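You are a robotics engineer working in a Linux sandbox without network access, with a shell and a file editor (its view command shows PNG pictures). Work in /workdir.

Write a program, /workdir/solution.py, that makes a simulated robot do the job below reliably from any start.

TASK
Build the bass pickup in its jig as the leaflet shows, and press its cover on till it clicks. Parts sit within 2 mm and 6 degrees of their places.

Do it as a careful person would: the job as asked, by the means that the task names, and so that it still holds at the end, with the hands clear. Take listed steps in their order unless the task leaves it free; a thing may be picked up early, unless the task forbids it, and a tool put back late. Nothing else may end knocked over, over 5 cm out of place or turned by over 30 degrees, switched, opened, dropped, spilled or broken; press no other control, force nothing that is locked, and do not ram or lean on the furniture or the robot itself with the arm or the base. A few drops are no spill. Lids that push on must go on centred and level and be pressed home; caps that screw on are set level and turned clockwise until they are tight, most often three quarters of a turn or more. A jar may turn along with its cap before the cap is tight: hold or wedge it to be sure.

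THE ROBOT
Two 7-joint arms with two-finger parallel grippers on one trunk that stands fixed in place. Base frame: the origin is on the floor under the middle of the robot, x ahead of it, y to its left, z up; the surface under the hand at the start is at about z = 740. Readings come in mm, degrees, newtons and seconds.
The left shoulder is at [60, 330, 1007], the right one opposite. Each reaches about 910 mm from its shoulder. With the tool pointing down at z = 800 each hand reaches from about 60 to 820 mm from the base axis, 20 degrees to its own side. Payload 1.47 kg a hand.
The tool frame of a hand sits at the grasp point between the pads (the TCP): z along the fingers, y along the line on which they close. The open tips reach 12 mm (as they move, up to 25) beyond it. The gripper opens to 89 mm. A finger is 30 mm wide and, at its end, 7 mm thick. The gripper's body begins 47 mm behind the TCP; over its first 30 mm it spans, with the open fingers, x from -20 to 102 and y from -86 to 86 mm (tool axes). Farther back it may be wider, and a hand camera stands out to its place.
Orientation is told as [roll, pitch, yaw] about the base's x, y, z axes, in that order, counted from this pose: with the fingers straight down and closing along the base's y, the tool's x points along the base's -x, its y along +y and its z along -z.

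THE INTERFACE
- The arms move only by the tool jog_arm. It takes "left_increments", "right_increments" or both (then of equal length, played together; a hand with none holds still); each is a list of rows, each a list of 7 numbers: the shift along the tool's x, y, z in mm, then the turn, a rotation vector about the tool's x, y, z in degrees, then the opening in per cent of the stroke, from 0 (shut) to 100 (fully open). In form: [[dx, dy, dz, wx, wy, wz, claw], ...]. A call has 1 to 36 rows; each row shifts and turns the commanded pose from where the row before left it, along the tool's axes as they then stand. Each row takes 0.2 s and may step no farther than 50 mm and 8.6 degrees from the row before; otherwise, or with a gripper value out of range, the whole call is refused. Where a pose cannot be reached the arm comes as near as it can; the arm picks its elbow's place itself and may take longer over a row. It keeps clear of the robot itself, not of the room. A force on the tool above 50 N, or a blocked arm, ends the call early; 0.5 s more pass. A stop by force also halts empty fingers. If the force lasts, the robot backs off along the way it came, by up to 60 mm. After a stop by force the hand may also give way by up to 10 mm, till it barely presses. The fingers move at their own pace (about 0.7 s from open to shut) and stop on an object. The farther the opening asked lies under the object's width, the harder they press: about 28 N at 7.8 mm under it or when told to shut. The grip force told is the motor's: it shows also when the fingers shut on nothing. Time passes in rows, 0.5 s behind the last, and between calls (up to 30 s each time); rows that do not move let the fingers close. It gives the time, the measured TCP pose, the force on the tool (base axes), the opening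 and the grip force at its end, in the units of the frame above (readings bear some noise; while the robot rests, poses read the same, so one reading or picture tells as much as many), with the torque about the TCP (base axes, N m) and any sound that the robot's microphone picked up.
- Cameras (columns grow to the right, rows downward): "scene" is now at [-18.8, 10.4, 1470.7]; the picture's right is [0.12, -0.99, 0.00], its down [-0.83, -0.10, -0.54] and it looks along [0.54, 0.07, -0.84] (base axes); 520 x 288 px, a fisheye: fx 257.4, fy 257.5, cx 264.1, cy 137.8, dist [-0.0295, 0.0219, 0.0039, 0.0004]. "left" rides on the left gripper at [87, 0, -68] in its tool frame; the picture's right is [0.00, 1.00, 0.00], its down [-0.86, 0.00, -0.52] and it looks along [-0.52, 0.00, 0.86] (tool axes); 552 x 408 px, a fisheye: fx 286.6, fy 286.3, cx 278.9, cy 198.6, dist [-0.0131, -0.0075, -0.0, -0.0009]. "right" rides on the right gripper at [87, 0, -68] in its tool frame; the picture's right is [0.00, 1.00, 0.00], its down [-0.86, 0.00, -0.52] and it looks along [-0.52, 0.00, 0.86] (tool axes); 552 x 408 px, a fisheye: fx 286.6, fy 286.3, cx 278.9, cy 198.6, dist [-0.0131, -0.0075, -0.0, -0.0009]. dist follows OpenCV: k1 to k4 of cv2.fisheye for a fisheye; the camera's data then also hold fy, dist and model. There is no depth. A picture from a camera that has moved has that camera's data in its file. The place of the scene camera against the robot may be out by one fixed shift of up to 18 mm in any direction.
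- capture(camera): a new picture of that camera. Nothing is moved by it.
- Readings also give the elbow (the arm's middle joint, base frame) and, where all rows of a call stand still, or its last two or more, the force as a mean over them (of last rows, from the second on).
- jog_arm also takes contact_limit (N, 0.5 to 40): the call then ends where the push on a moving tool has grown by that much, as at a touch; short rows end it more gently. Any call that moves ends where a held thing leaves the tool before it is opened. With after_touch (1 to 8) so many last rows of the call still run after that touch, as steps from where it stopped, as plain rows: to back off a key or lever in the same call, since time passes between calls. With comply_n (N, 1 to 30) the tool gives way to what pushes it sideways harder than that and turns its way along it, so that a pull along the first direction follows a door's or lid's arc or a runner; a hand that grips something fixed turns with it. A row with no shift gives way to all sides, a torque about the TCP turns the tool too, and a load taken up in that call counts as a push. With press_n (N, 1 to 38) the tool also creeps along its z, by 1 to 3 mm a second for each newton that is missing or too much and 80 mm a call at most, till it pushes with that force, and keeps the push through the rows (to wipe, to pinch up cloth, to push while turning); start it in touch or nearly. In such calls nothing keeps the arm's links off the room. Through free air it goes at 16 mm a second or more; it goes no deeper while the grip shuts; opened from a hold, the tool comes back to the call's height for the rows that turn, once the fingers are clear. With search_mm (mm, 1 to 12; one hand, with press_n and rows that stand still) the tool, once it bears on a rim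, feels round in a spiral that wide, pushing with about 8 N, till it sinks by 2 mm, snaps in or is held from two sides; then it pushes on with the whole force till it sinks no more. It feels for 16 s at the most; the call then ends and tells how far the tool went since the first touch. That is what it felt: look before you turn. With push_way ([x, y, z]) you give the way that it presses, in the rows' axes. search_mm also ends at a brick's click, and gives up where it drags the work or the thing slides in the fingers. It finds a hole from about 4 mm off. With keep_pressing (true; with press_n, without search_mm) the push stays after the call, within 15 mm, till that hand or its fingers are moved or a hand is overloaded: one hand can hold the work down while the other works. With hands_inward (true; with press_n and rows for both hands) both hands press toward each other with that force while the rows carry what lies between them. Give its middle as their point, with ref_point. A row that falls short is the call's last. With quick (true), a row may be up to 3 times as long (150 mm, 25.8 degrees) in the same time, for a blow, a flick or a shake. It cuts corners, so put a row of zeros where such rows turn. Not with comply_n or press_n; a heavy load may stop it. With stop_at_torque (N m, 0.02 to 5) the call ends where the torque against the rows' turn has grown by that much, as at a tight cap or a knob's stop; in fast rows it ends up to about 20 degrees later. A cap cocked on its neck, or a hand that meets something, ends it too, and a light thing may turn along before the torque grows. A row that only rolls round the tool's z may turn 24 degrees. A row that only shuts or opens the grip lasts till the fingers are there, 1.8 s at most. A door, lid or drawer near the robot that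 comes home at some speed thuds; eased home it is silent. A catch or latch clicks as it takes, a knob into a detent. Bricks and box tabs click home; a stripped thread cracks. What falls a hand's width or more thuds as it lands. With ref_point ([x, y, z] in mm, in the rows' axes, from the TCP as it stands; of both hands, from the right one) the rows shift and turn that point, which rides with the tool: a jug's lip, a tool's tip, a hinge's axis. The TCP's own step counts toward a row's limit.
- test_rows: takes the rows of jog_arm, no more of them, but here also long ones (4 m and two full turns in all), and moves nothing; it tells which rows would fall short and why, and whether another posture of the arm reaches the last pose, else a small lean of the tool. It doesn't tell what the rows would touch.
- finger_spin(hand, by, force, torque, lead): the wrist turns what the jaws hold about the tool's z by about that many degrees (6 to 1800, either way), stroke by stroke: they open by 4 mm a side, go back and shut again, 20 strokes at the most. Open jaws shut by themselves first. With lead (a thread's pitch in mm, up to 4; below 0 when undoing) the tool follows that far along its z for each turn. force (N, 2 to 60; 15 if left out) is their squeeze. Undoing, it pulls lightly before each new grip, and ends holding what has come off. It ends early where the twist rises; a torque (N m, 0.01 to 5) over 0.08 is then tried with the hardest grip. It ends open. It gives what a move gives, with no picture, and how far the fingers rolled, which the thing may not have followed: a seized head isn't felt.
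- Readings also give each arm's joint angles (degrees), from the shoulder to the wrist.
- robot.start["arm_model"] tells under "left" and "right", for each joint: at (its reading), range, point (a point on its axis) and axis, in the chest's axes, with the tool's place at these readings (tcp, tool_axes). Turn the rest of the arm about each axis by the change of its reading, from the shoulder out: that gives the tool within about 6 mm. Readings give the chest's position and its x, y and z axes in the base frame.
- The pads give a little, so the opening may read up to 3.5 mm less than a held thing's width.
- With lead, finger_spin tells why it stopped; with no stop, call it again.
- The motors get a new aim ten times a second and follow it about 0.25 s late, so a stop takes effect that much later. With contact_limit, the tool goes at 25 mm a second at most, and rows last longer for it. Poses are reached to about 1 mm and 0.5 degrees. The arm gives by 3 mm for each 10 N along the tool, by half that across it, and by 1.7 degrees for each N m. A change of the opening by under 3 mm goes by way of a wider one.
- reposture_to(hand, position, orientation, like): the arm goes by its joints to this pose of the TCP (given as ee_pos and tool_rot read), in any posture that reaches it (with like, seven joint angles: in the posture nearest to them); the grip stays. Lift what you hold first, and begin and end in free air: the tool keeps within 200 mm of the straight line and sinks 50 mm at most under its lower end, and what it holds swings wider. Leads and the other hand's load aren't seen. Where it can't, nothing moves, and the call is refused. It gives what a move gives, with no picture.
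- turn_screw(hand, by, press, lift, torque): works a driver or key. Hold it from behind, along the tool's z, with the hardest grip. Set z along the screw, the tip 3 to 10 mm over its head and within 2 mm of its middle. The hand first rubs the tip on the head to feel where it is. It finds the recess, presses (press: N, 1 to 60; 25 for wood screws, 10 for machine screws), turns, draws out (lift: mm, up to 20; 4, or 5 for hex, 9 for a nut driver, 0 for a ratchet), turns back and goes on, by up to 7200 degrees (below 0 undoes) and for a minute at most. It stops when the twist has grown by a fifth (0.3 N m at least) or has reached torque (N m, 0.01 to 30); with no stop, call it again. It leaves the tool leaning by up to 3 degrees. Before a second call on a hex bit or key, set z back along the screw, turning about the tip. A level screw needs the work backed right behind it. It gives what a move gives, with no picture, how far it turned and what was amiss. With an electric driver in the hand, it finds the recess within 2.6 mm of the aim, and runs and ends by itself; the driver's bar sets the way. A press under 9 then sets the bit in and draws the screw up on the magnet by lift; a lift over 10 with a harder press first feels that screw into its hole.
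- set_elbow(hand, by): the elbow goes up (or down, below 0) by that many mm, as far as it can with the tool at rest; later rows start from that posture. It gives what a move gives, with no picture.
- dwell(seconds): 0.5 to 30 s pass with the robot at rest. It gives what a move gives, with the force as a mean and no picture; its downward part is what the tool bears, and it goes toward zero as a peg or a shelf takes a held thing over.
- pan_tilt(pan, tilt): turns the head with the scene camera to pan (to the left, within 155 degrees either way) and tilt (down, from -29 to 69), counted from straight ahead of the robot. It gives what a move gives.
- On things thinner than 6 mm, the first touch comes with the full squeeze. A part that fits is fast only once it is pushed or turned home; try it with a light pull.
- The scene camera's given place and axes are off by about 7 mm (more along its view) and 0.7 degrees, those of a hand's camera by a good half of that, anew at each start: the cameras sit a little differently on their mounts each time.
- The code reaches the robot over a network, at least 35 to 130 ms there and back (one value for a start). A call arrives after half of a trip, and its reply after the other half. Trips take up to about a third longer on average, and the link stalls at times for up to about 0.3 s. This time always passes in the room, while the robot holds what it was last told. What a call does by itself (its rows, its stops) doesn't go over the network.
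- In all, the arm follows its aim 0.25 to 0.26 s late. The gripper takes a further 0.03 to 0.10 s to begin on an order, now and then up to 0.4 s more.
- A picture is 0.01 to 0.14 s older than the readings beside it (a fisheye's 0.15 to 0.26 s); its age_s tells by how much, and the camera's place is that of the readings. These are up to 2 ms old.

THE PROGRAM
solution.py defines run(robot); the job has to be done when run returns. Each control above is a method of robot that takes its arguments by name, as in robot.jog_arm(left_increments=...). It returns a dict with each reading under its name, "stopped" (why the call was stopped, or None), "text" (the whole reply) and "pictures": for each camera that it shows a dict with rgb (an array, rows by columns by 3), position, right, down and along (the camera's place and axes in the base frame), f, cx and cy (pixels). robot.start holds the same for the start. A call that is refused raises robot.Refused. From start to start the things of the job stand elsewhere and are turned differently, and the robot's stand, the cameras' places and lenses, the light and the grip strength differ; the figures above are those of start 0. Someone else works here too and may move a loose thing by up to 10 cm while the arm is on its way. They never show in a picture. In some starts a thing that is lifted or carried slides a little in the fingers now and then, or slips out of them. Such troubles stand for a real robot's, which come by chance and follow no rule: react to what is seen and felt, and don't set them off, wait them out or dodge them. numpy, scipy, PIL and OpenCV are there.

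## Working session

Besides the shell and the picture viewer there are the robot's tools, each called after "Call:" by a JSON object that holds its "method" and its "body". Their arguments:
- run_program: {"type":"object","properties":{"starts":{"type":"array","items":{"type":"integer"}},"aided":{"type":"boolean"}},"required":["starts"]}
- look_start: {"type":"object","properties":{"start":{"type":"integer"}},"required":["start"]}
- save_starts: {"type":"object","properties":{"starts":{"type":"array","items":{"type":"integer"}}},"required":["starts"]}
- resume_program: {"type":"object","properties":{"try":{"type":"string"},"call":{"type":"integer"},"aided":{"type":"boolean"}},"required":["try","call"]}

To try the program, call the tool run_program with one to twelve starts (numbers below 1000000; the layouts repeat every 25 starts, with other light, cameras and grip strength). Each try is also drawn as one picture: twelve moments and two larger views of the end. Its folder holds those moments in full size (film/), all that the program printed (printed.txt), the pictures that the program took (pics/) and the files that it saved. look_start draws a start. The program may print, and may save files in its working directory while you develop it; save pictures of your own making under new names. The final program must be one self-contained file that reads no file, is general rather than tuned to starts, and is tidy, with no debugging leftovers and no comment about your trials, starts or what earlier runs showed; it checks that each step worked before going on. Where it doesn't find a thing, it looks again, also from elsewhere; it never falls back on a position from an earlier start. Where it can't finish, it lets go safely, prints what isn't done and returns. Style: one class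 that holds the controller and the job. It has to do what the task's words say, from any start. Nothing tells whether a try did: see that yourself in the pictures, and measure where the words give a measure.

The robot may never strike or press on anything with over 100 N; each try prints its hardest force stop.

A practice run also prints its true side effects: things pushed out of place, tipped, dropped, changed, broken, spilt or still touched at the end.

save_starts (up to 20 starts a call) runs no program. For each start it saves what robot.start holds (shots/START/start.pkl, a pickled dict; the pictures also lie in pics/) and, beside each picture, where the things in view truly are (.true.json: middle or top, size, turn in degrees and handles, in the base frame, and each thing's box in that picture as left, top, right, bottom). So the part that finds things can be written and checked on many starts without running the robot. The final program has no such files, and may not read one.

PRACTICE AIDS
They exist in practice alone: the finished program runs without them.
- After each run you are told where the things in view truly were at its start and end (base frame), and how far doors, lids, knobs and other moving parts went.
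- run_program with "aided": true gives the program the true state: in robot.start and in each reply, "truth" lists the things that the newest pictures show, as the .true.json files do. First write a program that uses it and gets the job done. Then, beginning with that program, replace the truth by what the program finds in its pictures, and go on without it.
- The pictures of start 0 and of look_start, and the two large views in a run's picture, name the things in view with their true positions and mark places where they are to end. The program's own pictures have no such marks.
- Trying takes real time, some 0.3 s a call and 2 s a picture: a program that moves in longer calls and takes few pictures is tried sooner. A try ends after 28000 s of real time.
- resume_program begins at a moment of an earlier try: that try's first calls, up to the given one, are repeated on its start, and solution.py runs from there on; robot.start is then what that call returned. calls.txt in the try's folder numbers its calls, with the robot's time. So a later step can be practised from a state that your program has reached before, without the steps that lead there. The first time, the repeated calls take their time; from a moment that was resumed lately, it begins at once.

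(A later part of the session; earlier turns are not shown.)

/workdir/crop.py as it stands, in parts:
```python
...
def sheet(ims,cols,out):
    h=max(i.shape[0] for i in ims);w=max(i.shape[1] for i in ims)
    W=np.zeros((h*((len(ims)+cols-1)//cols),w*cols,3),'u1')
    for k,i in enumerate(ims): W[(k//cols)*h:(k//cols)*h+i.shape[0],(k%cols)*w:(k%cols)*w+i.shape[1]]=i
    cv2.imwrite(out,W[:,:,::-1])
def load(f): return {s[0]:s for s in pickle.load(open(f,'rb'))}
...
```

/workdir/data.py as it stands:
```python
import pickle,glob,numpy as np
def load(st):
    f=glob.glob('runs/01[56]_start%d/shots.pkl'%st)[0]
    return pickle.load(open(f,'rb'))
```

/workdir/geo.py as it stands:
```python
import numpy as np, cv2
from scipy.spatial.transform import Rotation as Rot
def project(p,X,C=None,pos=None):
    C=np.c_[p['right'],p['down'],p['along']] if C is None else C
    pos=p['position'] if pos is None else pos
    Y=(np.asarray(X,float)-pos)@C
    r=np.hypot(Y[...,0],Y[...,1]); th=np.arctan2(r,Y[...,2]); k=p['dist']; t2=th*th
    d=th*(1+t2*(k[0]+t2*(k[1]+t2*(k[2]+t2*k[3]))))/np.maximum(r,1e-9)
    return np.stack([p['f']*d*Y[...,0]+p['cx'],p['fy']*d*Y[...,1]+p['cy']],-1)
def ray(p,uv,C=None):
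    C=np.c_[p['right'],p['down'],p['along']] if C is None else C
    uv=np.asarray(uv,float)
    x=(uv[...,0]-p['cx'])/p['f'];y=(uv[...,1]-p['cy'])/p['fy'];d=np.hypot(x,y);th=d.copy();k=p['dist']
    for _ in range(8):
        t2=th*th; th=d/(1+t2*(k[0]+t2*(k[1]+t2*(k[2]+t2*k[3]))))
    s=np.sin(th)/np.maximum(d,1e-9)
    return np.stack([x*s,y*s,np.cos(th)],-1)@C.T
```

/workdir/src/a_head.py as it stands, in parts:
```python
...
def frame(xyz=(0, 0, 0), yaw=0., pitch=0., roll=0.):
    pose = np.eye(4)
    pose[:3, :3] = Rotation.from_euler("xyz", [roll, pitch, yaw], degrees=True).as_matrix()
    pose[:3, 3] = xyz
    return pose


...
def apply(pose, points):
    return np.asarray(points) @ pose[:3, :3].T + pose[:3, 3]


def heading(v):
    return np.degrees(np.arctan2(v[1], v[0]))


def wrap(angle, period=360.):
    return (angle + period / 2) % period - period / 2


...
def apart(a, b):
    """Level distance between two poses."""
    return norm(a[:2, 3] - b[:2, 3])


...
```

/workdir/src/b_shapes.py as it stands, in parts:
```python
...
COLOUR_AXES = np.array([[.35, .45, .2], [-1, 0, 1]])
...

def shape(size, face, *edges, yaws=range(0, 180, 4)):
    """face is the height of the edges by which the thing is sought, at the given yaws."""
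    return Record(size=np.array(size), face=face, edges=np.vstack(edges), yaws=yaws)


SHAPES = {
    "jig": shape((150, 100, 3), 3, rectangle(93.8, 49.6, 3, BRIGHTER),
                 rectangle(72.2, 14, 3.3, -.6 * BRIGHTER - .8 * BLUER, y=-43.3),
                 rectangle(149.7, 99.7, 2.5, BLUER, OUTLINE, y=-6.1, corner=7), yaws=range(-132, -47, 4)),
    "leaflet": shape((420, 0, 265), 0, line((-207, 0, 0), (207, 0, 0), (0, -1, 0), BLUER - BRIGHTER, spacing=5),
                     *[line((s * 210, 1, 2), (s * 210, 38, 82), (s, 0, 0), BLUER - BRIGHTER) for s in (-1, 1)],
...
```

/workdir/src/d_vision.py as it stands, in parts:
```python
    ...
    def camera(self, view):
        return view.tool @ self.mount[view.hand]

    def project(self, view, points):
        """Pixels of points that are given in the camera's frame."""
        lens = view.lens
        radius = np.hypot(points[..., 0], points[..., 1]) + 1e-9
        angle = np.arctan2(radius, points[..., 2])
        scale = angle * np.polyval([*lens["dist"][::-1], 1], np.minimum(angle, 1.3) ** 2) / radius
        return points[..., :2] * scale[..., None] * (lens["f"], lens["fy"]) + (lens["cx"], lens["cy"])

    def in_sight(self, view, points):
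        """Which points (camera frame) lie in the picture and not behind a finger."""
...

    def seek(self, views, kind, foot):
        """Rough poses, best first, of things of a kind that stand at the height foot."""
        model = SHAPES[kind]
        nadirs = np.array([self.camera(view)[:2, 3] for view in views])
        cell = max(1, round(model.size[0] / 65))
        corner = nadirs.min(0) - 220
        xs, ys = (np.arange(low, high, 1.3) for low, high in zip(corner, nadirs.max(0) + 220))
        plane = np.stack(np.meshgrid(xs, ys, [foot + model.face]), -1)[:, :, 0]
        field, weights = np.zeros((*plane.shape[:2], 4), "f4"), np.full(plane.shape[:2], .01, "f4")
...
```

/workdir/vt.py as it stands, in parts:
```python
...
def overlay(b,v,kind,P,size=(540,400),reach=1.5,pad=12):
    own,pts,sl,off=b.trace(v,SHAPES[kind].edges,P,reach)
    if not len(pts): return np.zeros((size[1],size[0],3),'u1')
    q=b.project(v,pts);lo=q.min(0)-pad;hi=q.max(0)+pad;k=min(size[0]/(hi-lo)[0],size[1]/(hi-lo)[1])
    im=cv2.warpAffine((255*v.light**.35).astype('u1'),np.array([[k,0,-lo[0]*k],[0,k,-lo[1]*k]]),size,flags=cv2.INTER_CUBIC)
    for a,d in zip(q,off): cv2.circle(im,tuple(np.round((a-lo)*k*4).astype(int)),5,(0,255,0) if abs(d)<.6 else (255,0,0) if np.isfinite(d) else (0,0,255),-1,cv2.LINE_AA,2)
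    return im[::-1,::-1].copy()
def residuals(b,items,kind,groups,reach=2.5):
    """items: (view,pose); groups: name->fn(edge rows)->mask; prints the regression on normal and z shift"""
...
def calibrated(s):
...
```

```bash
cd /workdir && sed -i 's/rectangle(93.8, 49.6, 3, BRIGHTER)/rectangle(93.7, 49.5, 3, BRIGHTER)/' src/b_shapes.py && cat > t.py <<'EOF'
from vt import *
NAME=dict(holder='pole holder',rest='magnet rest',baseplate='pickup baseplate',bar='ferrite bar',coil='wound coil',pole='pole piece',cover='pickup cover',leaflet='leaflet')
keep=[]
for s in range(25,37):
    b,SV,JV,T,J=calibrated(s);print('==',s)
    for kind,nm in NAME.items():
        t=time.time();c=b.seek(SV,kind,754 if kind=='bar' else 740);t=time.time()-t
        good=[];bad=[]
        tr=[np.array(u['centre'][:2]) for u in T[nm]]
        if kind=='leaflet': tr=[apply(frame(T[nm][0]['centre'],T[nm][0]['yaw']),[0,-96.5,0])[:2]]
        for P,sc in c[:len(tr)+(10 if kind=='pole' else 3)]:
            V=sorted(SV,key=lambda v:apart(b.camera(v),P))
            V=[v for v in V if kind=='leaflet' or b.in_sight(v,apply(inv(b.camera(v)),P[None,:3,3]))[0]][:10 if kind=='leaflet' else 3]
            if not V: continue
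            Q,q=b.fit(V,kind,P,(15 if kind=='leaflet' else 4,4,.3,.1,.1,3))
            d=[norm(Q[:2,3]-u) for u in tr];i=np.argmin(d)
            if d[i]<(20 if kind=='leaflet' else 4):
                good.append('%.2f/%.2f(%.1f,%.0f)'%(sc,q,d[i],0 if kind=='pole' else wrap(heading(Q[:3,0])-T[nm][i]['yaw'],180)))
                keep.append((s,kind,Q))
            else: bad.append('%.2f/%.2f'%(sc,q)+(str(np.round(Q[:2,3]-J[:2]).astype(int)) if q>.5 and sc>.4 and kind!='leaflet' else ''))
        print(' %-9s %.1fs %d/%d'%(kind,t,len(good),len(tr)),' '.join(good),'|',' '.join(bad))
pickle.dump(keep,open('keep.pkl','wb'))
EOF
python3 t.py
```

```text
Still running in the background as job /tmp/bash_jobs.1000/b67491345d0c (pid 2793).
```

```bash
cat /tmp/bash_jobs.1000/b67491345d0c/stdout; top -bn1 | head -12
```

```text
top - 17:53:00 up  1:31,  0 users,  load average: 1.00, 0.94, 0.60
Tasks: 76 total, 2 running, 74 sleep, 0 d-sleep, 0 stopped, 0 zombie
%Cpu(s): 51.2 us,  2.4 sy,  0.0 ni, 46.3 id,  0.0 wa,  0.0 hi,  0.0 si,  0.0 st 
MiB Mem :   3987.3 total,   3191.0 free,    627.3 used,    388.2 buff/cache     
MiB Swap:      0.0 total,      0.0 free,      0.0 used.   3360.0 avail Mem 

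  PID USER      PR  NI    VIRT    RES    SHR S  %CPU  %MEM     TIME+ COMMAND
 2797 agent     20   0  825316 368096  49908 R 103.1   9.0   9:48.39 python3.13
 2702 root      20   0       0      0      0 I   4.9   0.0   0:02.45 kdamond.0
    1 root      10 -10   67796  13192   9904 S   0.0   0.3   0:29.30 process_a+
    2 root      20   0       0      0      0 S   0.0   0.0   0:00.00 kthreadd
    3 root      20   0       0      0      0 S   0.0   0.0   0:00.00 pool_work+
```

```bash
cd /workdir && kill -- -$(cat /tmp/bash_jobs.1000/b67491345d0c/pid); sed -i 's/for s in range(25,37):/for s in eval(sys.argv[1]):/' t.py && python3 -m cProfile -s tottime t.py "[25]" | head -32 | cut -c1-260
```

```text
== 25
 holder    4.5s 1/1 0.96/0.75(0.2,0) | 0.81/0.49 0.76/0.39 0.62/0.25
 rest      11.8s 1/1 0.98/0.76(0.2,0) | 0.72/0.60[-84 179] 0.53/0.60[-39  27] 0.51/0.45
 baseplate 10.8s 1/1 0.65/0.72(0.5,-0) | 0.45/0.26 0.44/0.49 0.44/0.47
 bar       8.9s 1/1 0.73/0.94(0.5,1) | 0.74/0.47 0.72/0.40 0.72/0.40
 coil      9.4s 2/2 0.91/0.72(0.7,0) 0.53/0.87(0.4,-0) | 0.56/0.52[ 40 251] 0.54/0.21 0.54/0.51[  8 272]
 pole      3.7s 8/8 0.98/0.56(0.2,0) 0.97/0.50(0.7,0) 0.97/0.64(0.9,0) 0.97/0.66(0.5,0) 0.97/0.68(0.3,0) 0.97/0.67(0.5,0) 0.96/0.47(0.5,0) 0.96/0.53(0.4,0) | 0.88/0.24 0.87/0.29 0.85/0.32 0.80/0.32 0.80/0.24 0.78/0.49 0.74/0.13 0.74/0.17 0.74/0.21 0.72/0.21
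 cover     11.5s 1/1 0.98/1.00(0.6,0) | 0.59/0.61[-163 -233] 0.56/0.63[-125 -238] 0.49/0.43
 leaflet   3.5s 0/1  | 0.49/0.25 0.49/0.18 0.45/0.18 0.42/0.18
         1319482 function calls (1304228 primitive calls) in 72.698 seconds

   Ordered by: internal time

   ncalls  tottime  percall  cumtime  percall filename:lineno(function)
      302   33.822    0.112   33.822    0.112 {matchTemplate}
    26256   12.556    0.000   12.556    0.000 {method 'reduce' of 'numpy.ufunc' objects}
        8    5.904    0.738   64.063    8.008 built:380(seek)
     3296    3.686    0.001    4.111    0.001 built:297(project)
    17424    3.042    0.000    3.042    0.000 built:314(<genexpr>)
     1452    2.421    0.002   16.894    0.012 built:305(in_sight)
      890    1.546    0.002    1.546    0.002 {method 'argmax' of 'numpy.ndarray' objects}
      942    1.433    0.002    5.818    0.006 built:318(trace)
     2726    0.950    0.000    0.950    0.000 {remap}
     3528    0.629    0.000    1.390    0.000 built:341(<genexpr>)
     1453    0.557    0.000    0.558    0.000 built:60(apply)
      160    0.384    0.002    0.384    0.002 {GaussianBlur}
     6041    0.383    0.000    2.436    0.000 _linalg.py:2623(norm)
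     3296    0.341    0.000    0.424    0.000 _polynomial_impl.py:711(polyval)
       63    0.318    0.005    1.852    0.029 fromnumeric.py:41(_wrapit)
       80    0.230    0.003    0.237    0.003 _function_base_impl.py:994(gradient)
       49    0.213    0.004    6.934    0.142 built:352(fit)
     2878    0.159    0.000    0.545    0.000 numeric.py:1556(cross)
```

```bash
cd /workdir && python3 - <<'EOF'
s=open('src/d_vision.py').read()
i=s.index('    def seek(')
s=s[:i]+'''    def slopes(self, views, corner, cell, size, z):
        """A map of the plane at height z, merged from the views: where and which way its colours change."""
        spots = np.meshgrid(*[low + cell * (np.arange(count // 4) * 4 + 1.5) for low, count in zip(corner, size)], [z])
        spots = np.stack(spots, -1)[:, :, 0]
        field, weights = np.zeros((4, size[1], size[0]), "f4"), .01
        for view in views:
            points = apply(inv(self.camera(view)), spots)
            weight = self.in_sight(view, points) * np.exp(-(norm(spots - self.camera(view)[:3, 3], axis=-1) ** 2
                                                            - (self.camera(view)[2, 3] - z) ** 2) / 130 ** 2)
            weight, pixels = (cv2.resize(a.astype("f4"), size) for a in (weight, self.project(view, points)))
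            light = cv2.GaussianBlur(view.light, (0, 0), .5 * cell)
            colours = np.log(cv2.remap(light, pixels, None, cv2.INTER_LINEAR) + .004) @ COLOUR_AXES.T.astype("f4")
            for i in (0, 1):
                dx, dy = (cv2.Sobel(colours[..., i], -1, *way, scale=1 / 8) for way in ((1, 0), (0, 1)))
                field[2 * i:2 * i + 2] += np.array([dx, dy]) * (weight / np.sqrt(dx * dx + dy * dy + .008))
            weights = weights + weight
        return field / weights

    def seek(self, views, kind, foot):
        """Rough poses, best first, of things of a kind that stand at the height foot."""
        model = SHAPES[kind]
        nadirs = np.array([self.camera(view)[:2, 3] for view in views])
        cell, corner = max(1.5, model.size[0] / 50), nadirs.min(0) - 200
        width, height = (4 * int(extent / cell / 4) for extent in nadirs.max(0) + 200 - corner)
        edges = model.edges[abs(model.edges[:, 2] - model.face) < 3]
        half = int(norm(edges[:, :2], axis=1).max() / cell) + 1
        field = np.pad(self.slopes(views, corner, cell, (width, height), foot + model.face), [(0, 0)] + [(half, half)] * 2)
        edges = edges[::1 + len(edges) // 90]
        best, yaws = np.zeros((2, height, width), "f4")
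        for yaw in model.yaws:
            turn, score = frame(yaw=yaw)[:2, :2].T, np.zeros_like(best)
            places = np.round(edges[:, :2] @ turn / cell).astype(int) + half
            shares = (edges[:, 9:11, None] * (edges[:, 3:5] @ turn)[:, None]).reshape(-1, 4) / abs(edges[:, 9:11]).sum()
            for i, channel in np.argwhere(shares):
                x, y = places[i]
                cv2.scaleAdd(field[channel, y:y + height, x:x + width], shares[i, channel], score, score)
            yaws[score > best], best = yaw, np.maximum(best, score)
        peaks = np.argwhere((best == cv2.dilate(best, np.ones((9, 9)))) & (best > .25))
        return [(frame((*(corner + cell * np.array([x, y])), foot), yaws[y, x]), best[y, x])
                for y, x in sorted(peaks, key=lambda peak: -best[tuple(peak)])]

'''
open('src/d_vision.py','w').write(s)
s=open('src/b_shapes.py').read()
s=s.replace("yaws=range(0, 180, 4)","yaws=range(0, 180, 5)")
open('src/b_shapes.py','w').write(s)
EOF
python3 -m cProfile -s tottime t.py "[25]" | head -26 | cut -c1-260
```

```text
== 25
 holder    0.4s 1/1 0.96/0.74(0.2,-0) | 0.81/0.40 0.77/0.49 0.58/0.24
 rest      0.8s 1/1 0.98/0.76(0.2,0) | 0.70/0.61[-84 179] 0.52/0.39 0.51/0.60[-39  27]
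 baseplate 1.0s 1/1 0.62/0.72(0.5,-0) | 0.46/0.23 0.43/0.50 0.43/0.47
 bar       1.3s 1/1 0.67/0.94(0.5,1) | 0.66/0.57[-20 -16] 0.66/0.46 0.65/0.53[167 187]
 coil      1.1s 2/2 0.85/0.72(0.7,0) 0.51/0.87(0.4,-0) | 0.53/0.51[ 40 251] 0.53/0.20 0.53/0.51[  8 272]
 pole      0.6s 8/8 0.97/0.64(0.9,0) 0.97/0.68(0.3,0) 0.97/0.65(0.5,0) 0.97/0.56(0.3,0) 0.96/0.53(0.4,0) 0.96/0.67(0.5,0) 0.96/0.50(0.7,0) 0.95/0.47(0.5,0) | 0.87/0.29 0.78/0.27 0.78/0.21 0.78/0.29 0.72/0.48 0.71/0.45 0.70/0.34 0.69/0.21 0.68/0.20 0.68/0.16
 cover     1.0s 1/1 0.98/1.00(0.6,0) | 0.57/0.61[-163 -233] 0.56/0.64[-125 -238] 0.49/0.44
 leaflet   0.3s 0/1  | 0.47/0.16 0.46/0.16 0.44/0.19 0.43/0.14
         1342401 function calls (1327143 primitive calls) in 15.305 seconds

   Ordered by: internal time

   ncalls  tottime  percall  cumtime  percall filename:lineno(function)
    42150    2.461    0.000    2.461    0.000 {scaleAdd}
    25621    1.749    0.000    1.749    0.000 {method 'reduce' of 'numpy.ufunc' objects}
      912    1.395    0.002    5.940    0.007 built:318(trace)
     2693    1.151    0.000    1.151    0.000 {remap}
        8    0.838    0.105    6.515    0.814 built:398(seek)
     3244    0.593    0.000    0.801    0.000 built:297(project)
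        8    0.591    0.074    2.988    0.374 built:380(slopes)
     3484    0.586    0.000    1.483    0.000 built:341(<genexpr>)
    17064    0.454    0.000    0.454    0.000 built:314(<genexpr>)
     1422    0.432    0.000    2.344    0.002 built:305(in_sight)
       80    0.249    0.003    0.249    0.003 {GaussianBlur}
       49    0.226    0.005    7.099    0.145 built:352(fit)
```

```bash
cd /workdir && python3 -u t.py "range(25,37)" | cut -c1-250
```

```text
== 25
 holder    0.4s 1/1 0.96/0.74(0.2,-0) | 0.81/0.40 0.77/0.49 0.58/0.24
 rest      0.8s 1/1 0.98/0.76(0.2,0) | 0.70/0.61[-84 179] 0.52/0.39 0.51/0.60[-39  27]
 baseplate 1.0s 1/1 0.62/0.72(0.5,-0) | 0.46/0.23 0.43/0.50 0.43/0.47
 bar       1.3s 1/1 0.67/0.94(0.5,1) | 0.66/0.57[-20 -16] 0.66/0.46 0.65/0.53[167 187]
 coil      1.1s 2/2 0.85/0.72(0.7,0) 0.51/0.87(0.4,-0) | 0.53/0.51[ 40 251] 0.53/0.20 0.53/0.51[  8 272]
 pole      0.6s 8/8 0.97/0.64(0.9,0) 0.97/0.68(0.3,0) 0.97/0.65(0.5,0) 0.97/0.56(0.3,0) 0.96/0.53(0.4,0) 0.96/0.67(0.5,0) 0.96/0.50(0.7,0) 0.95/0.47(0.5,0) | 0.87/0.29 0.78/0.27 0.78/0.21 0.78/0.29 0.72/0.48 0.71/0.45 0.70/0.34 0.69/0.21 0.68/0.20 0.
 cover     0.9s 1/1 0.98/1.00(0.6,0) | 0.57/0.61[-163 -233] 0.56/0.64[-125 -238] 0.49/0.44
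 leaflet   0.3s 0/1  | 0.47/0.16 0.46/0.16 0.44/0.19 0.43/0.14
== 26
 holder    0.4s 1/1 0.92/0.68(0.1,0) | 0.84/0.38 0.79/0.59[-20   2] 0.46/0.27
 rest      0.8s 1/1 0.98/0.85(0.3,-0) | 0.73/0.43 0.54/0.42 0.52/0.53[ -4 -57]
 baseplate 0.9s 1/1 0.68/0.66(0.5,-0) | 0.48/0.44 0.46/0.46 0.45/0.26
 bar       1.3s 1/1 0.77/0.89(0.5,-0) | 0.70/0.44 0.69/0.65[-20 -13] 0.64/0.42
 coil      1.1s 2/2 0.90/0.79(0.7,0) 0.77/0.89(0.4,-0) | 0.63/0.52[ 28 164] 0.59/0.52[ 27 126] 0.53/0.54[-58 150]
 pole      0.6s 8/8 0.97/0.60(1.0,0) 0.97/0.55(0.6,0) 0.97/0.57(0.9,0) 0.96/0.64(0.4,0) 0.96/0.60(0.1,0) 0.95/0.60(0.3,0) 0.95/0.67(0.5,0) 0.95/0.62(0.5,0) | 0.79/0.31 0.76/0.30 0.75/0.21 0.75/0.27 0.71/0.27 0.67/0.27 0.67/0.28 0.66/0.31 0.65/0.26 0.
 cover     0.9s 1/1 0.98/0.99(0.5,-0) | 0.56/0.59[-178 -102] 0.56/0.58[-141 -112] 0.48/0.47
 leaflet   0.3s 0/1  | 0.55/0.18 0.55/0.15 0.44/0.18 0.44/0.13
== 27
 holder    0.4s 1/1 0.97/1.00(0.4,0) | 0.83/0.54[-4 -4] 0.65/0.43 0.54/0.26
 rest      0.8s 1/1 0.98/0.94(0.1,0) | 0.72/0.47 0.65/0.16 0.64/0.32
 baseplate 0.9s 1/1 0.67/0.66(0.4,0) | 0.48/0.49 0.47/0.46 0.42/0.20
 bar       1.3s 1/1 0.81/0.93(0.3,0) | 0.78/0.67[48 38] 0.78/0.59[ 48 -41] 0.75/0.65[ 48 -32]
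 coil      1.0s 2/2 0.82/0.85(0.2,0) 0.80/0.76(0.7,0) | 0.57/0.21 0.55/0.50 0.55/0.56[ 72 161]
 pole      0.6s 8/8 0.98/0.45(0.7,0) 0.96/0.60(0.4,0) 0.96/0.64(0.2,0) 0.96/0.64(0.8,0) 0.95/0.69(0.2,0) 0.95/0.66(0.6,0) 0.94/0.73(0.2,0) 0.94/0.54(0.3,0) | 0.74/0.20 0.74/0.31 0.73/0.36 0.71/0.33 0.69/0.22 0.68/0.36 0.68/0.36 0.66/0.29 0.66/0.37 0.
 cover     0.9s 1/1 0.97/1.00(0.7,0) | 0.57/0.67[-173 -213] 0.54/0.48 0.52/0.64[-146 -240]
 leaflet   0.3s 1/1 0.95/0.54(1.6,0) | 0.56/0.16 0.55/0.12 0.39/0.16
== 28
 holder    0.4s 1/1 0.96/0.86(0.3,-0) | 0.80/0.39 0.75/0.63[-22   0] 0.43/0.22
 rest      0.8s 1/1 0.97/0.93(0.3,0) | 0.73/0.43 0.63/0.42 0.58/0.30
 baseplate 1.0s 1/1 0.68/0.70(1.1,-0) | 0.49/0.47 0.48/0.46 0.41/0.18
 bar       1.4s 1/1 0.81/0.95(0.4,0) | 0.72/0.60[ 49 -43] 0.68/0.75[ 49 -21] 0.67/0.77[49 39]
 coil      1.2s 2/2 0.80/0.87(0.3,0) 0.79/0.87(0.5,-0) | 0.56/0.31 0.54/0.29 0.54/0.54[  8 135]
 pole      0.6s 8/8 0.97/0.54(0.2,0) 0.97/0.57(0.1,0) 0.97/0.47(0.3,0) 0.97/0.43(0.1,0) 0.96/0.57(0.6,0) 0.96/0.59(0.2,0) 0.96/0.57(0.5,0) 0.96/0.50(0.4,0) | 0.81/0.21 0.80/0.31 0.68/0.27 0.68/0.28 0.67/0.30 0.64/0.31 0.63/0.23 0.63/0.24 0.62/0.24 0.
 cover     1.0s 1/1 0.97/1.00(0.3,0) | 0.58/0.68[-134 -128] 0.58/0.65[-112  -98] 0.50/0.49
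 leaflet   0.3s 1/1 0.63/0.64(8.1,0) | 0.47/0.17 0.45/0.15 0.38/0.22
== 29
 holder    0.4s 1/1 0.96/0.79(0.2,0) | 0.83/0.39 0.77/0.59[-20   0] 0.48/0.39
 rest      0.8s 1/1 0.98/0.76(0.5,-0) | 0.73/0.51[-170  148] 0.56/0.44 0.53/0.44
 baseplate 1.0s 1/1 0.68/0.64(0.4,0) | 0.47/0.42 0.45/0.21 0.43/0.47
 bar       1.2s 1/1 0.76/0.82(0.4,-0) | 0.67/0.64[-20 -14] 0.66/0.43 0.63/0.47
 coil      1.1s 2/2 0.77/0.95(0.4,-0) 0.68/0.92(0.5,-0) | 0.58/0.24 0.55/0.34 0.48/0.57[ 49 166]
 pole      0.5s 8/8 0.97/0.55(0.9,0) 0.97/0.57(1.1,0) 0.96/0.58(0.2,0) 0.96/0.50(0.3,0) 0.95/0.54(0.4,0) 0.95/0.56(1.5,0) 0.94/0.54(0.5,0) 0.93/0.53(0.6,0) | 0.79/0.28 0.78/0.26 0.77/0.26 0.76/0.15 0.68/0.19 0.66/0.23 0.66/0.37 0.65/0.21 0.65/0.20 0.
 cover     0.9s 1/1 0.96/0.92(0.2,-0) | 0.60/0.58[-120 -163] 0.57/0.70[ -90 -141] 0.50/0.45
 leaflet   0.3s 0/1  | 0.54/0.16 0.53/0.16 0.46/0.29 0.44/0.22
== 30
 holder    0.4s 1/1 0.96/1.00(0.3,0) | 0.82/0.35 0.72/0.58[-22   0] 0.44/0.45
 rest      0.8s 1/1 0.98/0.95(0.1,-0) | 0.70/0.36 0.64/0.36 0.57/0.23
 baseplate 0.9s 1/1 0.64/0.67(0.8,-0) | 0.48/0.50[-157  237] 0.46/0.48 0.41/0.21
 bar       1.2s 1/1 0.87/0.91(0.1,-0) | 0.70/0.71[ 49 -43] 0.68/0.74[49 21] 0.68/0.73[ 49 -33]
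 coil      1.1s 2/2 0.82/0.81(0.1,-0) 0.79/0.74(0.5,0) | 0.55/0.39 0.54/0.53[-83 -34] 0.54/0.30
 pole      0.6s 8/8 0.96/0.53(0.2,0) 0.96/0.55(1.0,0) 0.96/0.53(0.6,0) 0.95/0.66(0.4,0) 0.95/0.60(0.4,0) 0.95/0.64(0.5,0) 0.95/0.47(0.2,0) 0.95/0.60(0.6,0) | 0.75/0.48 0.73/0.38 0.72/0.34 0.67/0.32 0.67/0.32 0.67/0.29 0.67/0.28 0.66/0.34 0.66/0.29 0.
 cover     0.9s 1/1 0.98/1.00(0.5,-0) | 0.56/0.63[ -82 -270] 0.54/0.64[ -84 -308] 0.52/0.48
 leaflet   0.3s 1/1 0.56/0.42(11.5,2) | 0.48/0.27 0.45/0.17 0.43/0.15
== 31
 holder    0.4s 1/1 0.96/0.86(0.3,-0) | 0.80/0.45 0.74/0.57[-22   1] 0.54/0.58[  10 -167]
 rest      0.8s 1/1 0.98/0.87(0.4,0) | 0.71/0.57[ -9 132] 0.64/0.34 0.57/0.31
 baseplate 1.0s 1/1 0.67/0.69(0.4,0) | 0.50/0.49 0.47/0.50 0.43/0.20
 bar       1.3s 1/1 0.73/0.86(0.2,0) | 0.72/0.43 0.69/0.69[ 49 -11] 0.68/0.61[-173  -50]
 coil      1.0s 2/2 0.74/0.86(0.2,0) 0.69/0.87(0.6,0) | 0.51/0.33 0.51/0.30 0.49/0.58[-192  -24]
 pole      0.6s 8/8 0.97/0.63(0.2,0) 0.96/0.57(0.2,0) 0.96/0.57(0.2,0) 0.96/0.64(0.3,0) 0.96/0.62(0.2,0) 0.95/0.66(0.4,0) 0.95/0.67(0.7,0) 0.94/0.67(0.2,0) | 0.78/0.30 0.77/0.29 0.73/0.20 0.73/0.27 0.69/0.20 0.68/0.32 0.68/0.33 0.65/0.27 0.64/0.28 0.
 cover     1.0s 1/1 0.98/0.96(0.1,-0) | 0.58/0.62[ -87 -132] 0.58/0.64[-123 -146] 0.51/0.48
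 leaflet   0.3s 1/1 0.80/0.68(8.8,-0) | 0.51/0.15 0.50/0.16 0.37/0.22
== 32
 holder    0.4s 1/1 0.96/1.00(0.3,0) | 0.80/0.53[8 1] 0.67/0.18 0.58/0.29
 rest      0.8s 1/1 0.97/0.92(0.6,0) | 0.67/0.60[-156  265] 0.60/0.12 0.58/0.51[-7 56]
 baseplate 0.9s 1/1 0.74/0.62(0.8,-0) | 0.49/0.48 0.47/0.44 0.41/0.17
 bar       1.3s 1/1 0.73/0.92(0.5,0) | 0.83/0.61[48 22] 0.76/0.60[48 38] 0.74/0.52[-118 -310]
 coil      1.1s 2/2 0.89/0.84(0.5,-0) 0.79/0.81(0.5,-0) | 0.63/0.38 0.59/0.30 0.58/0.56[-116   93]
 pole      0.6s 8/8 0.97/0.51(0.4,0) 0.96/0.59(1.0,0) 0.96/0.64(0.9,0) 0.96/0.62(0.6,0) 0.96/0.60(0.1,0) 0.95/0.61(0.7,0) 0.95/0.62(0.8,0) 0.94/0.52(0.1,0) | 0.96/0.40 0.84/0.34 0.81/0.19 0.81/0.21 0.79/0.40 0.79/0.20 0.79/0.27 0.78/0.24 0.77/0.29 0.
 cover     1.0s 1/1 0.97/0.99(0.5,-0) | 0.58/0.67[-150 -307] 0.54/0.65[-145 -269] 0.49/0.46
 leaflet   0.3s 1/1 0.95/0.59(0.6,0) | 0.58/0.16 0.38/0.20 0.38/0.16
== 33
 holder    0.4s 1/1 0.97/0.76(0.3,-0) | 0.82/0.38 0.79/0.47 0.53/0.51[  10 -167]
 rest      0.8s 1/1 0.97/0.94(0.6,-0) | 0.69/0.73[-118  255] 0.60/0.44 0.59/0.34
 baseplate 0.9s 1/1 0.57/0.60(0.7,-0) | 0.43/0.21 0.40/0.38 0.39/0.37
 bar       1.3s 1/1 0.67/0.96(0.5,-0) | 0.69/0.44 0.69/0.65[-20 -15] 0.63/0.49
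 coil      1.1s 2/2 0.84/0.63(0.5,0) 0.80/0.75(0.8,-0) | 0.58/0.27 0.56/0.41 0.56/0.39
 pole      0.5s 8/8 0.97/0.51(0.1,0) 0.96/0.59(0.9,0) 0.96/0.55(0.2,0) 0.96/0.50(0.5,0) 0.96/0.52(0.4,0) 0.96/0.60(0.1,0) 0.96/0.70(0.9,0) 0.95/0.54(0.9,0) | 0.84/0.29 0.82/0.21 0.82/0.25 0.79/0.24 0.68/0.39 0.67/0.35 0.67/0.37 0.66/0.23 0.64/0.21 0.
 cover     1.0s 1/1 0.98/0.99(0.1,0) | 0.55/0.70[-156 -187] 0.53/0.68[-155 -149] 0.51/0.41
 leaflet   0.3s 1/1 0.51/0.94(6.9,-0) | 0.57/0.21 0.55/0.18 0.45/0.20
== 34
 holder    0.4s 1/1 0.96/0.66(0.2,0) | 0.81/0.34 0.77/0.55[-20   2] 0.44/0.17
 rest      0.8s 1/1 0.96/0.79(0.5,-0) | 0.69/0.78[91 80] 0.55/0.31 0.53/0.41
 baseplate 1.0s 1/1 0.65/0.68(0.3,-0) | 0.45/0.46 0.45/0.21 0.43/0.46
 bar       1.3s 1/1 0.70/0.95(0.6,-0) | 0.66/0.40 0.66/0.54[ 21 -13] 0.66/0.63[-20 -13]
 coil      1.1s 2/2 0.85/0.79(0.4,-0) 0.81/0.88(0.7,-0) | 0.58/0.42 0.57/0.23 0.55/0.55[ 21 219]
 pole      0.6s 8/8 0.96/0.56(0.6,0) 0.96/0.65(0.3,0) 0.96/0.69(0.3,0) 0.96/0.60(0.6,0) 0.95/0.64(0.2,0) 0.95/0.36(0.2,0) 0.95/0.62(0.7,0) 0.95/0.66(0.4,0) | 0.82/0.34 0.76/0.36 0.76/0.31 0.74/0.30 0.74/0.34 0.70/0.24 0.70/0.37 0.70/0.22 0.70/0.15 0.
 cover     0.9s 1/1 0.98/1.00(0.3,0) | 0.58/0.68[-150 -141] 0.55/0.67[-163 -105] 0.50/0.42
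 leaflet   0.3s 0/1  | 0.48/0.15 0.43/0.20 0.42/0.65 0.40/0.13
== 35
 holder    0.4s 1/1 0.97/0.83(0.8,-0) | 0.81/0.41 0.78/0.57[-20   0] 0.54/0.50[   9 -214]
 rest      0.8s 1/1 0.98/0.84(0.5,0) | 0.72/0.40 0.54/0.19 0.53/0.41
 baseplate 0.9s 1/1 0.68/0.72(0.2,0) | 0.48/0.53[-101  192] 0.48/0.50 0.43/0.22
 bar       1.3s 1/1 0.70/0.68(0.4,0) | 0.68/0.59[-20 -14] 0.67/0.33 0.63/0.39
 coil      1.1s 2/2 0.87/0.71(0.8,-0) 0.81/0.75(0.6,0) | 0.54/0.48 0.54/0.55[-110   86] 0.53/0.25
 pole      0.6s 8/8 0.97/0.54(0.5,0) 0.96/0.69(0.3,0) 0.96/0.65(0.7,0) 0.96/0.68(0.4,0) 0.95/0.46(0.9,0) 0.95/0.48(0.9,0) 0.95/0.66(0.4,0) 0.95/0.75(0.8,0) | 0.84/0.30 0.83/0.30 0.80/0.26 0.77/0.24 0.73/0.38 0.72/0.34 0.69/0.34 0.68/0.28 0.67/0.36 0.
 cover     0.9s 1/1 0.98/0.91(1.0,0) | 0.57/0.58[-137 -264] 0.57/0.67[-140 -226] 0.49/0.40
 leaflet   0.3s 0/1  | 0.53/0.17 0.50/0.18 0.45/0.19 0.44/0.17
== 36
 holder    0.4s 1/1 0.97/0.99(0.3,0) | 0.79/0.43 0.74/0.63[-22  -2] 0.46/0.39
 rest      0.8s 1/1 0.97/0.84(0.4,0) | 0.74/0.84[-135   65] 0.61/0.48 0.58/0.28
 baseplate 0.9s 1/1 0.63/0.63(0.4,-0) | 0.47/0.44 0.46/0.43 0.42/0.24
 bar       1.3s 1/1 0.76/0.91(0.4,0) | 0.72/0.74[49 31] 0.70/0.70[48 46] 0.67/0.33
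 coil      1.1s 2/2 0.90/0.90(0.2,-0) 0.86/0.84(0.5,1) | 0.59/0.59[ 94 259] 0.56/0.60[ 76 225] 0.55/0.53[-111  197]
 pole      0.6s 8/8 0.97/0.62(0.4,0) 0.97/0.56(0.3,0) 0.97/0.53(0.5,0) 0.96/0.46(0.3,0) 0.96/0.53(0.0,0) 0.95/0.49(0.5,0) 0.95/0.49(0.7,0) 0.95/0.50(0.9,0) | 0.73/0.23 0.66/0.29 0.65/0.30 0.64/0.26 0.61/0.19 0.61/0.19 0.60/0.30 0.60/0.28 0.60/0.25 0.
 cover     0.9s 1/1 0.98/1.00(0.4,0) | 0.57/0.64[-110 -328] 0.56/0.62[ -72 -332] 0.50/0.44
 leaflet   0.3s 1/1 0.62/0.71(2.2,0) | 0.46/0.15 0.46/0.18 0.45/0.12
```

```bash
cd /workdir && cat > t2.py <<'EOF'
from vt import *
from crop import sheet
keep=pickle.load(open('keep.pkl','rb'));items={};ims=[]
tones={}
SPOT=dict(holder=[(x,0,14) for x in(-50,0,50)],rest=[(x,y,4) for x in(-42,42) for y in (-16,16)],baseplate=[(x,0,2) for x in(-20,0,20)],bar=[(x,0,6) for x in(-25,0,25)],coil=[(x,y,13) for x in(-19,0,19) for y in(-5,5)],pole=[(0,0,24)],cover=[(x,0,20) for x in(-19,0,19)],leaflet=[(0,1,3)])
for s in range(25,37):
    b,SV,JV,T,J=calibrated(s)
    for s2,kind,P in keep:
        if s2!=s: continue
        V=sorted(SV+JV,key=lambda v:apart(b.camera(v),P))
        V=[v for v in V if (kind=='leaflet' or apart(b.camera(v),P)<190 and b.in_sight(v,apply(inv(b.camera(v)),P[None,:3,3]))[0])][:10 if kind=='leaflet' else 4]
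        if not V: continue
        P,q=b.fit(V,kind,P,(4,4,.1,.05,.05,3),(2,1.5))
        items.setdefault(kind,[]).extend((b,v,P) for v in V)
        if s in(25,29) and kind in('baseplate','pole','coil','bar') and len(ims)<40: ims+=[overlay(b,v,kind,P,(300,260),pad=5) for v in V[:2 if kind!='pole' else 1]]
        for v in V:
            c=np.log(v.light[::4,::4].reshape(-1,3)+.004)@COLOUR_AXES.T
            ref=np.median(c[c[:,1]>np.percentile(c[:,1],85)],0)
            p=b.project(v,apply(inv(b.camera(v))@P,np.array(SPOT[kind],float))).astype('f4')
            t=np.median(np.log(cv2.remap(v.light,p[None],None,cv2.INTER_LINEAR)[0]+.004)@COLOUR_AXES.T,0)
            tones.setdefault(kind,[]).append(np.r_[t-ref,t])
for k,v in tones.items(): print(k,*[np.percentile(np.array(v)[:,i],[1,10,50,90,99]) for i in range(4)])
sheet(ims,7,'v/m.png')
X=lambda E:abs(E[:,3])>.999;Y=lambda E:abs(E[:,4])>.999;RING=lambda E:~X(E)&~Y(E)&(E[:,8]<.5);FL=lambda E:E[:,8]>.99
G=dict(holder=dict(x=X,y=Y),rest=dict(x=X,y=Y),
 baseplate=dict(chx=lambda E:X(E)&(abs(E[:,0])<40)&~FL(E),chy=lambda E:Y(E)&(abs(E[:,1])<7),seat=RING,post=FL,ox=lambda E:X(E)&(abs(E[:,0])>45),oy=lambda E:Y(E)&(abs(E[:,1])>20)),
 bar=dict(x=lambda E:X(E)&(E[:,2]>3),y=lambda E:Y(E)&(E[:,2]>3),bx=lambda E:X(E)&(E[:,2]<3),by=lambda E:Y(E)&(E[:,2]<3)),
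 coil=dict(hole=lambda E:RING(E)&(abs(E[:,0])<34)&(E[:,9]>0),small=lambda E:RING(E)&(abs(E[:,0])>35)&(E[:,9]>0),side=Y,end=lambda E:RING(E)&(E[:,10]>0)),
 pole=dict(top=lambda E:E[:,2]>23,fl=FL,bot=lambda E:E[:,2]<1),cover=dict(hole=RING,x=X,y=Y),leaflet=dict(foot=Y,side=X))
for k,g in G.items(): print(k);residuals(b,items[k],k,g)
EOF
python3 t2.py
```

```text
holder [0.16 0.31 0.49 0.73 0.77] [-2.6  -2.54 -2.28 -2.05 -1.99] [-2.06 -1.9  -1.59 -1.29 -1.13] [-1.97 -1.75 -1.33 -0.97 -0.83]
rest [-3.06 -1.61  0.69  0.93  1.07] [-2.34 -2.21 -2.13 -1.07 -0.73] [-5.15 -3.53 -1.42 -0.94 -0.76] [-1.67 -1.51 -1.1  -0.26  0.03]
baseplate [-0.33  0.05  0.4   0.59  0.82] [-0.79 -0.77 -0.75 -0.74 -0.72] [-2.47 -2.19 -1.55 -1.22 -0.94] [-0.27 -0.08  0.11  0.47  0.57]
bar [-2.63 -1.29 -0.68 -0.49  0.13] [-0.93 -0.85 -0.82 -0.79 -0.78] [-4.47 -3.4  -2.75 -2.37 -1.76] [-0.35 -0.15  0.06  0.4   0.49]
coil [-2.22 -1.59 -1.03 -0.67 -0.3 ] [-0.93 -0.87 -0.84 -0.82 -0.79] [-4.33 -3.72 -3.07 -2.48 -2.17] [-0.4  -0.21  0.02  0.36  0.48]
pole [-2.68  0.35  1.32  1.92  2.18] [-1.12 -0.97 -0.89 -0.83 -0.64] [-4.9  -1.89 -0.76 -0.04  0.  ] [-0.41 -0.21  0.01  0.29  0.41]
cover [-1.7   1.39  1.65  1.81  1.83] [-1.47 -1.43 -1.38 -1.14 -0.83] [-3.92 -0.86 -0.47 -0.13 -0.04] [-0.85 -0.66 -0.42 -0.19 -0.05]
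leaflet [-3.92 -3.66 -3.12  1.25  1.46] [-1.23 -1.14 -1.   -0.74 -0.46] [-5.52 -5.52 -5.52 -0.74 -0.39] [-0.39 -0.17  0.    0.14  0.45]
holder
x            n=1707 found 1.00  dn only -0.05 | dn -0.56 dz 0.98  mad 0.15
y            n=3075 found 1.00  dn only -0.23 | dn -0.58 dz 1.03  mad 0.19
rest
x            n=1562 found 0.98  dn only 0.04 | dn -0.18 dz 0.73  mad 0.25
y            n=1778 found 0.94  dn only 0.05 | dn -0.44 dz 1.50  mad 0.30
baseplate
chx          n=455 found 0.99  dn only 0.05 | dn 0.00 dz 0.16  mad 0.14
chy          n=1846 found 0.89  dn only 0.13 | dn 0.09 dz 0.22  mad 0.24
seat         n=4190 found 0.97  dn only 0.11 | dn 0.08 dz 0.18  mad 0.21
post         n=1133 found 0.99  dn only 0.70 | dn 0.67 dz -0.00  mad 0.22
ox           n=531 found 0.95  dn only -0.31 | dn -0.28 dz -0.09  mad 0.17
oy           n=1188 found 0.99  dn only -0.62 | dn -0.71 dz 0.32  mad 0.15
bar
x            n=406 found 1.00  dn only -0.02 | dn 0.06 dz -0.25  mad 0.21
y            n=1358 found 0.97  dn only 0.07 | dn 0.23 dz -0.39  mad 0.25
bx           n=105 found 1.00  dn only 0.09 | dn 0.43 dz 1.28  mad 0.17
by           n=993 found 0.98  dn only -0.32 | dn 0.28 dz 1.00  mad 0.36
coil
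hole         n=4352 found 1.00  dn only -0.07 | dn -0.07 dz -0.02  mad 0.19
small        n=1053 found 0.99  dn only 0.02 | dn 0.00 dz 0.01  mad 0.21
side         n=1938 found 1.00  dn only 0.27 | dn -0.06 dz 0.92  mad 0.34
end          n=951 found 1.00  dn only 0.29 | dn -0.09 dz 0.98  mad 0.38
pole
top          n=7374 found 0.97  dn only -0.76 | dn -0.74 dz -0.32  mad 0.38
fl           n=3418 found 0.96  dn only 0.09 | dn 0.09 dz -0.00  mad 0.24
bot          n=2844 found 0.97  dn only -0.08 | dn 0.18 dz 0.69  mad 0.23
cover
hole         n=4449 found 1.00  dn only -0.05 | dn -0.05 dz -0.01  mad 0.14
x            n=1278 found 1.00  dn only 0.04 | dn -0.07 dz 0.36  mad 0.09
y            n=1587 found 0.99  dn only 0.04 | dn -0.03 dz 0.25  mad 0.13
leaflet
foot         n=2097 found 0.61  dn only -0.31 | dn 0.43 dz 2.38  mad 0.56
side         n=629 found 0.69  dn only 0.08 | dn -0.37 dz 1.13  mad 0.91
```

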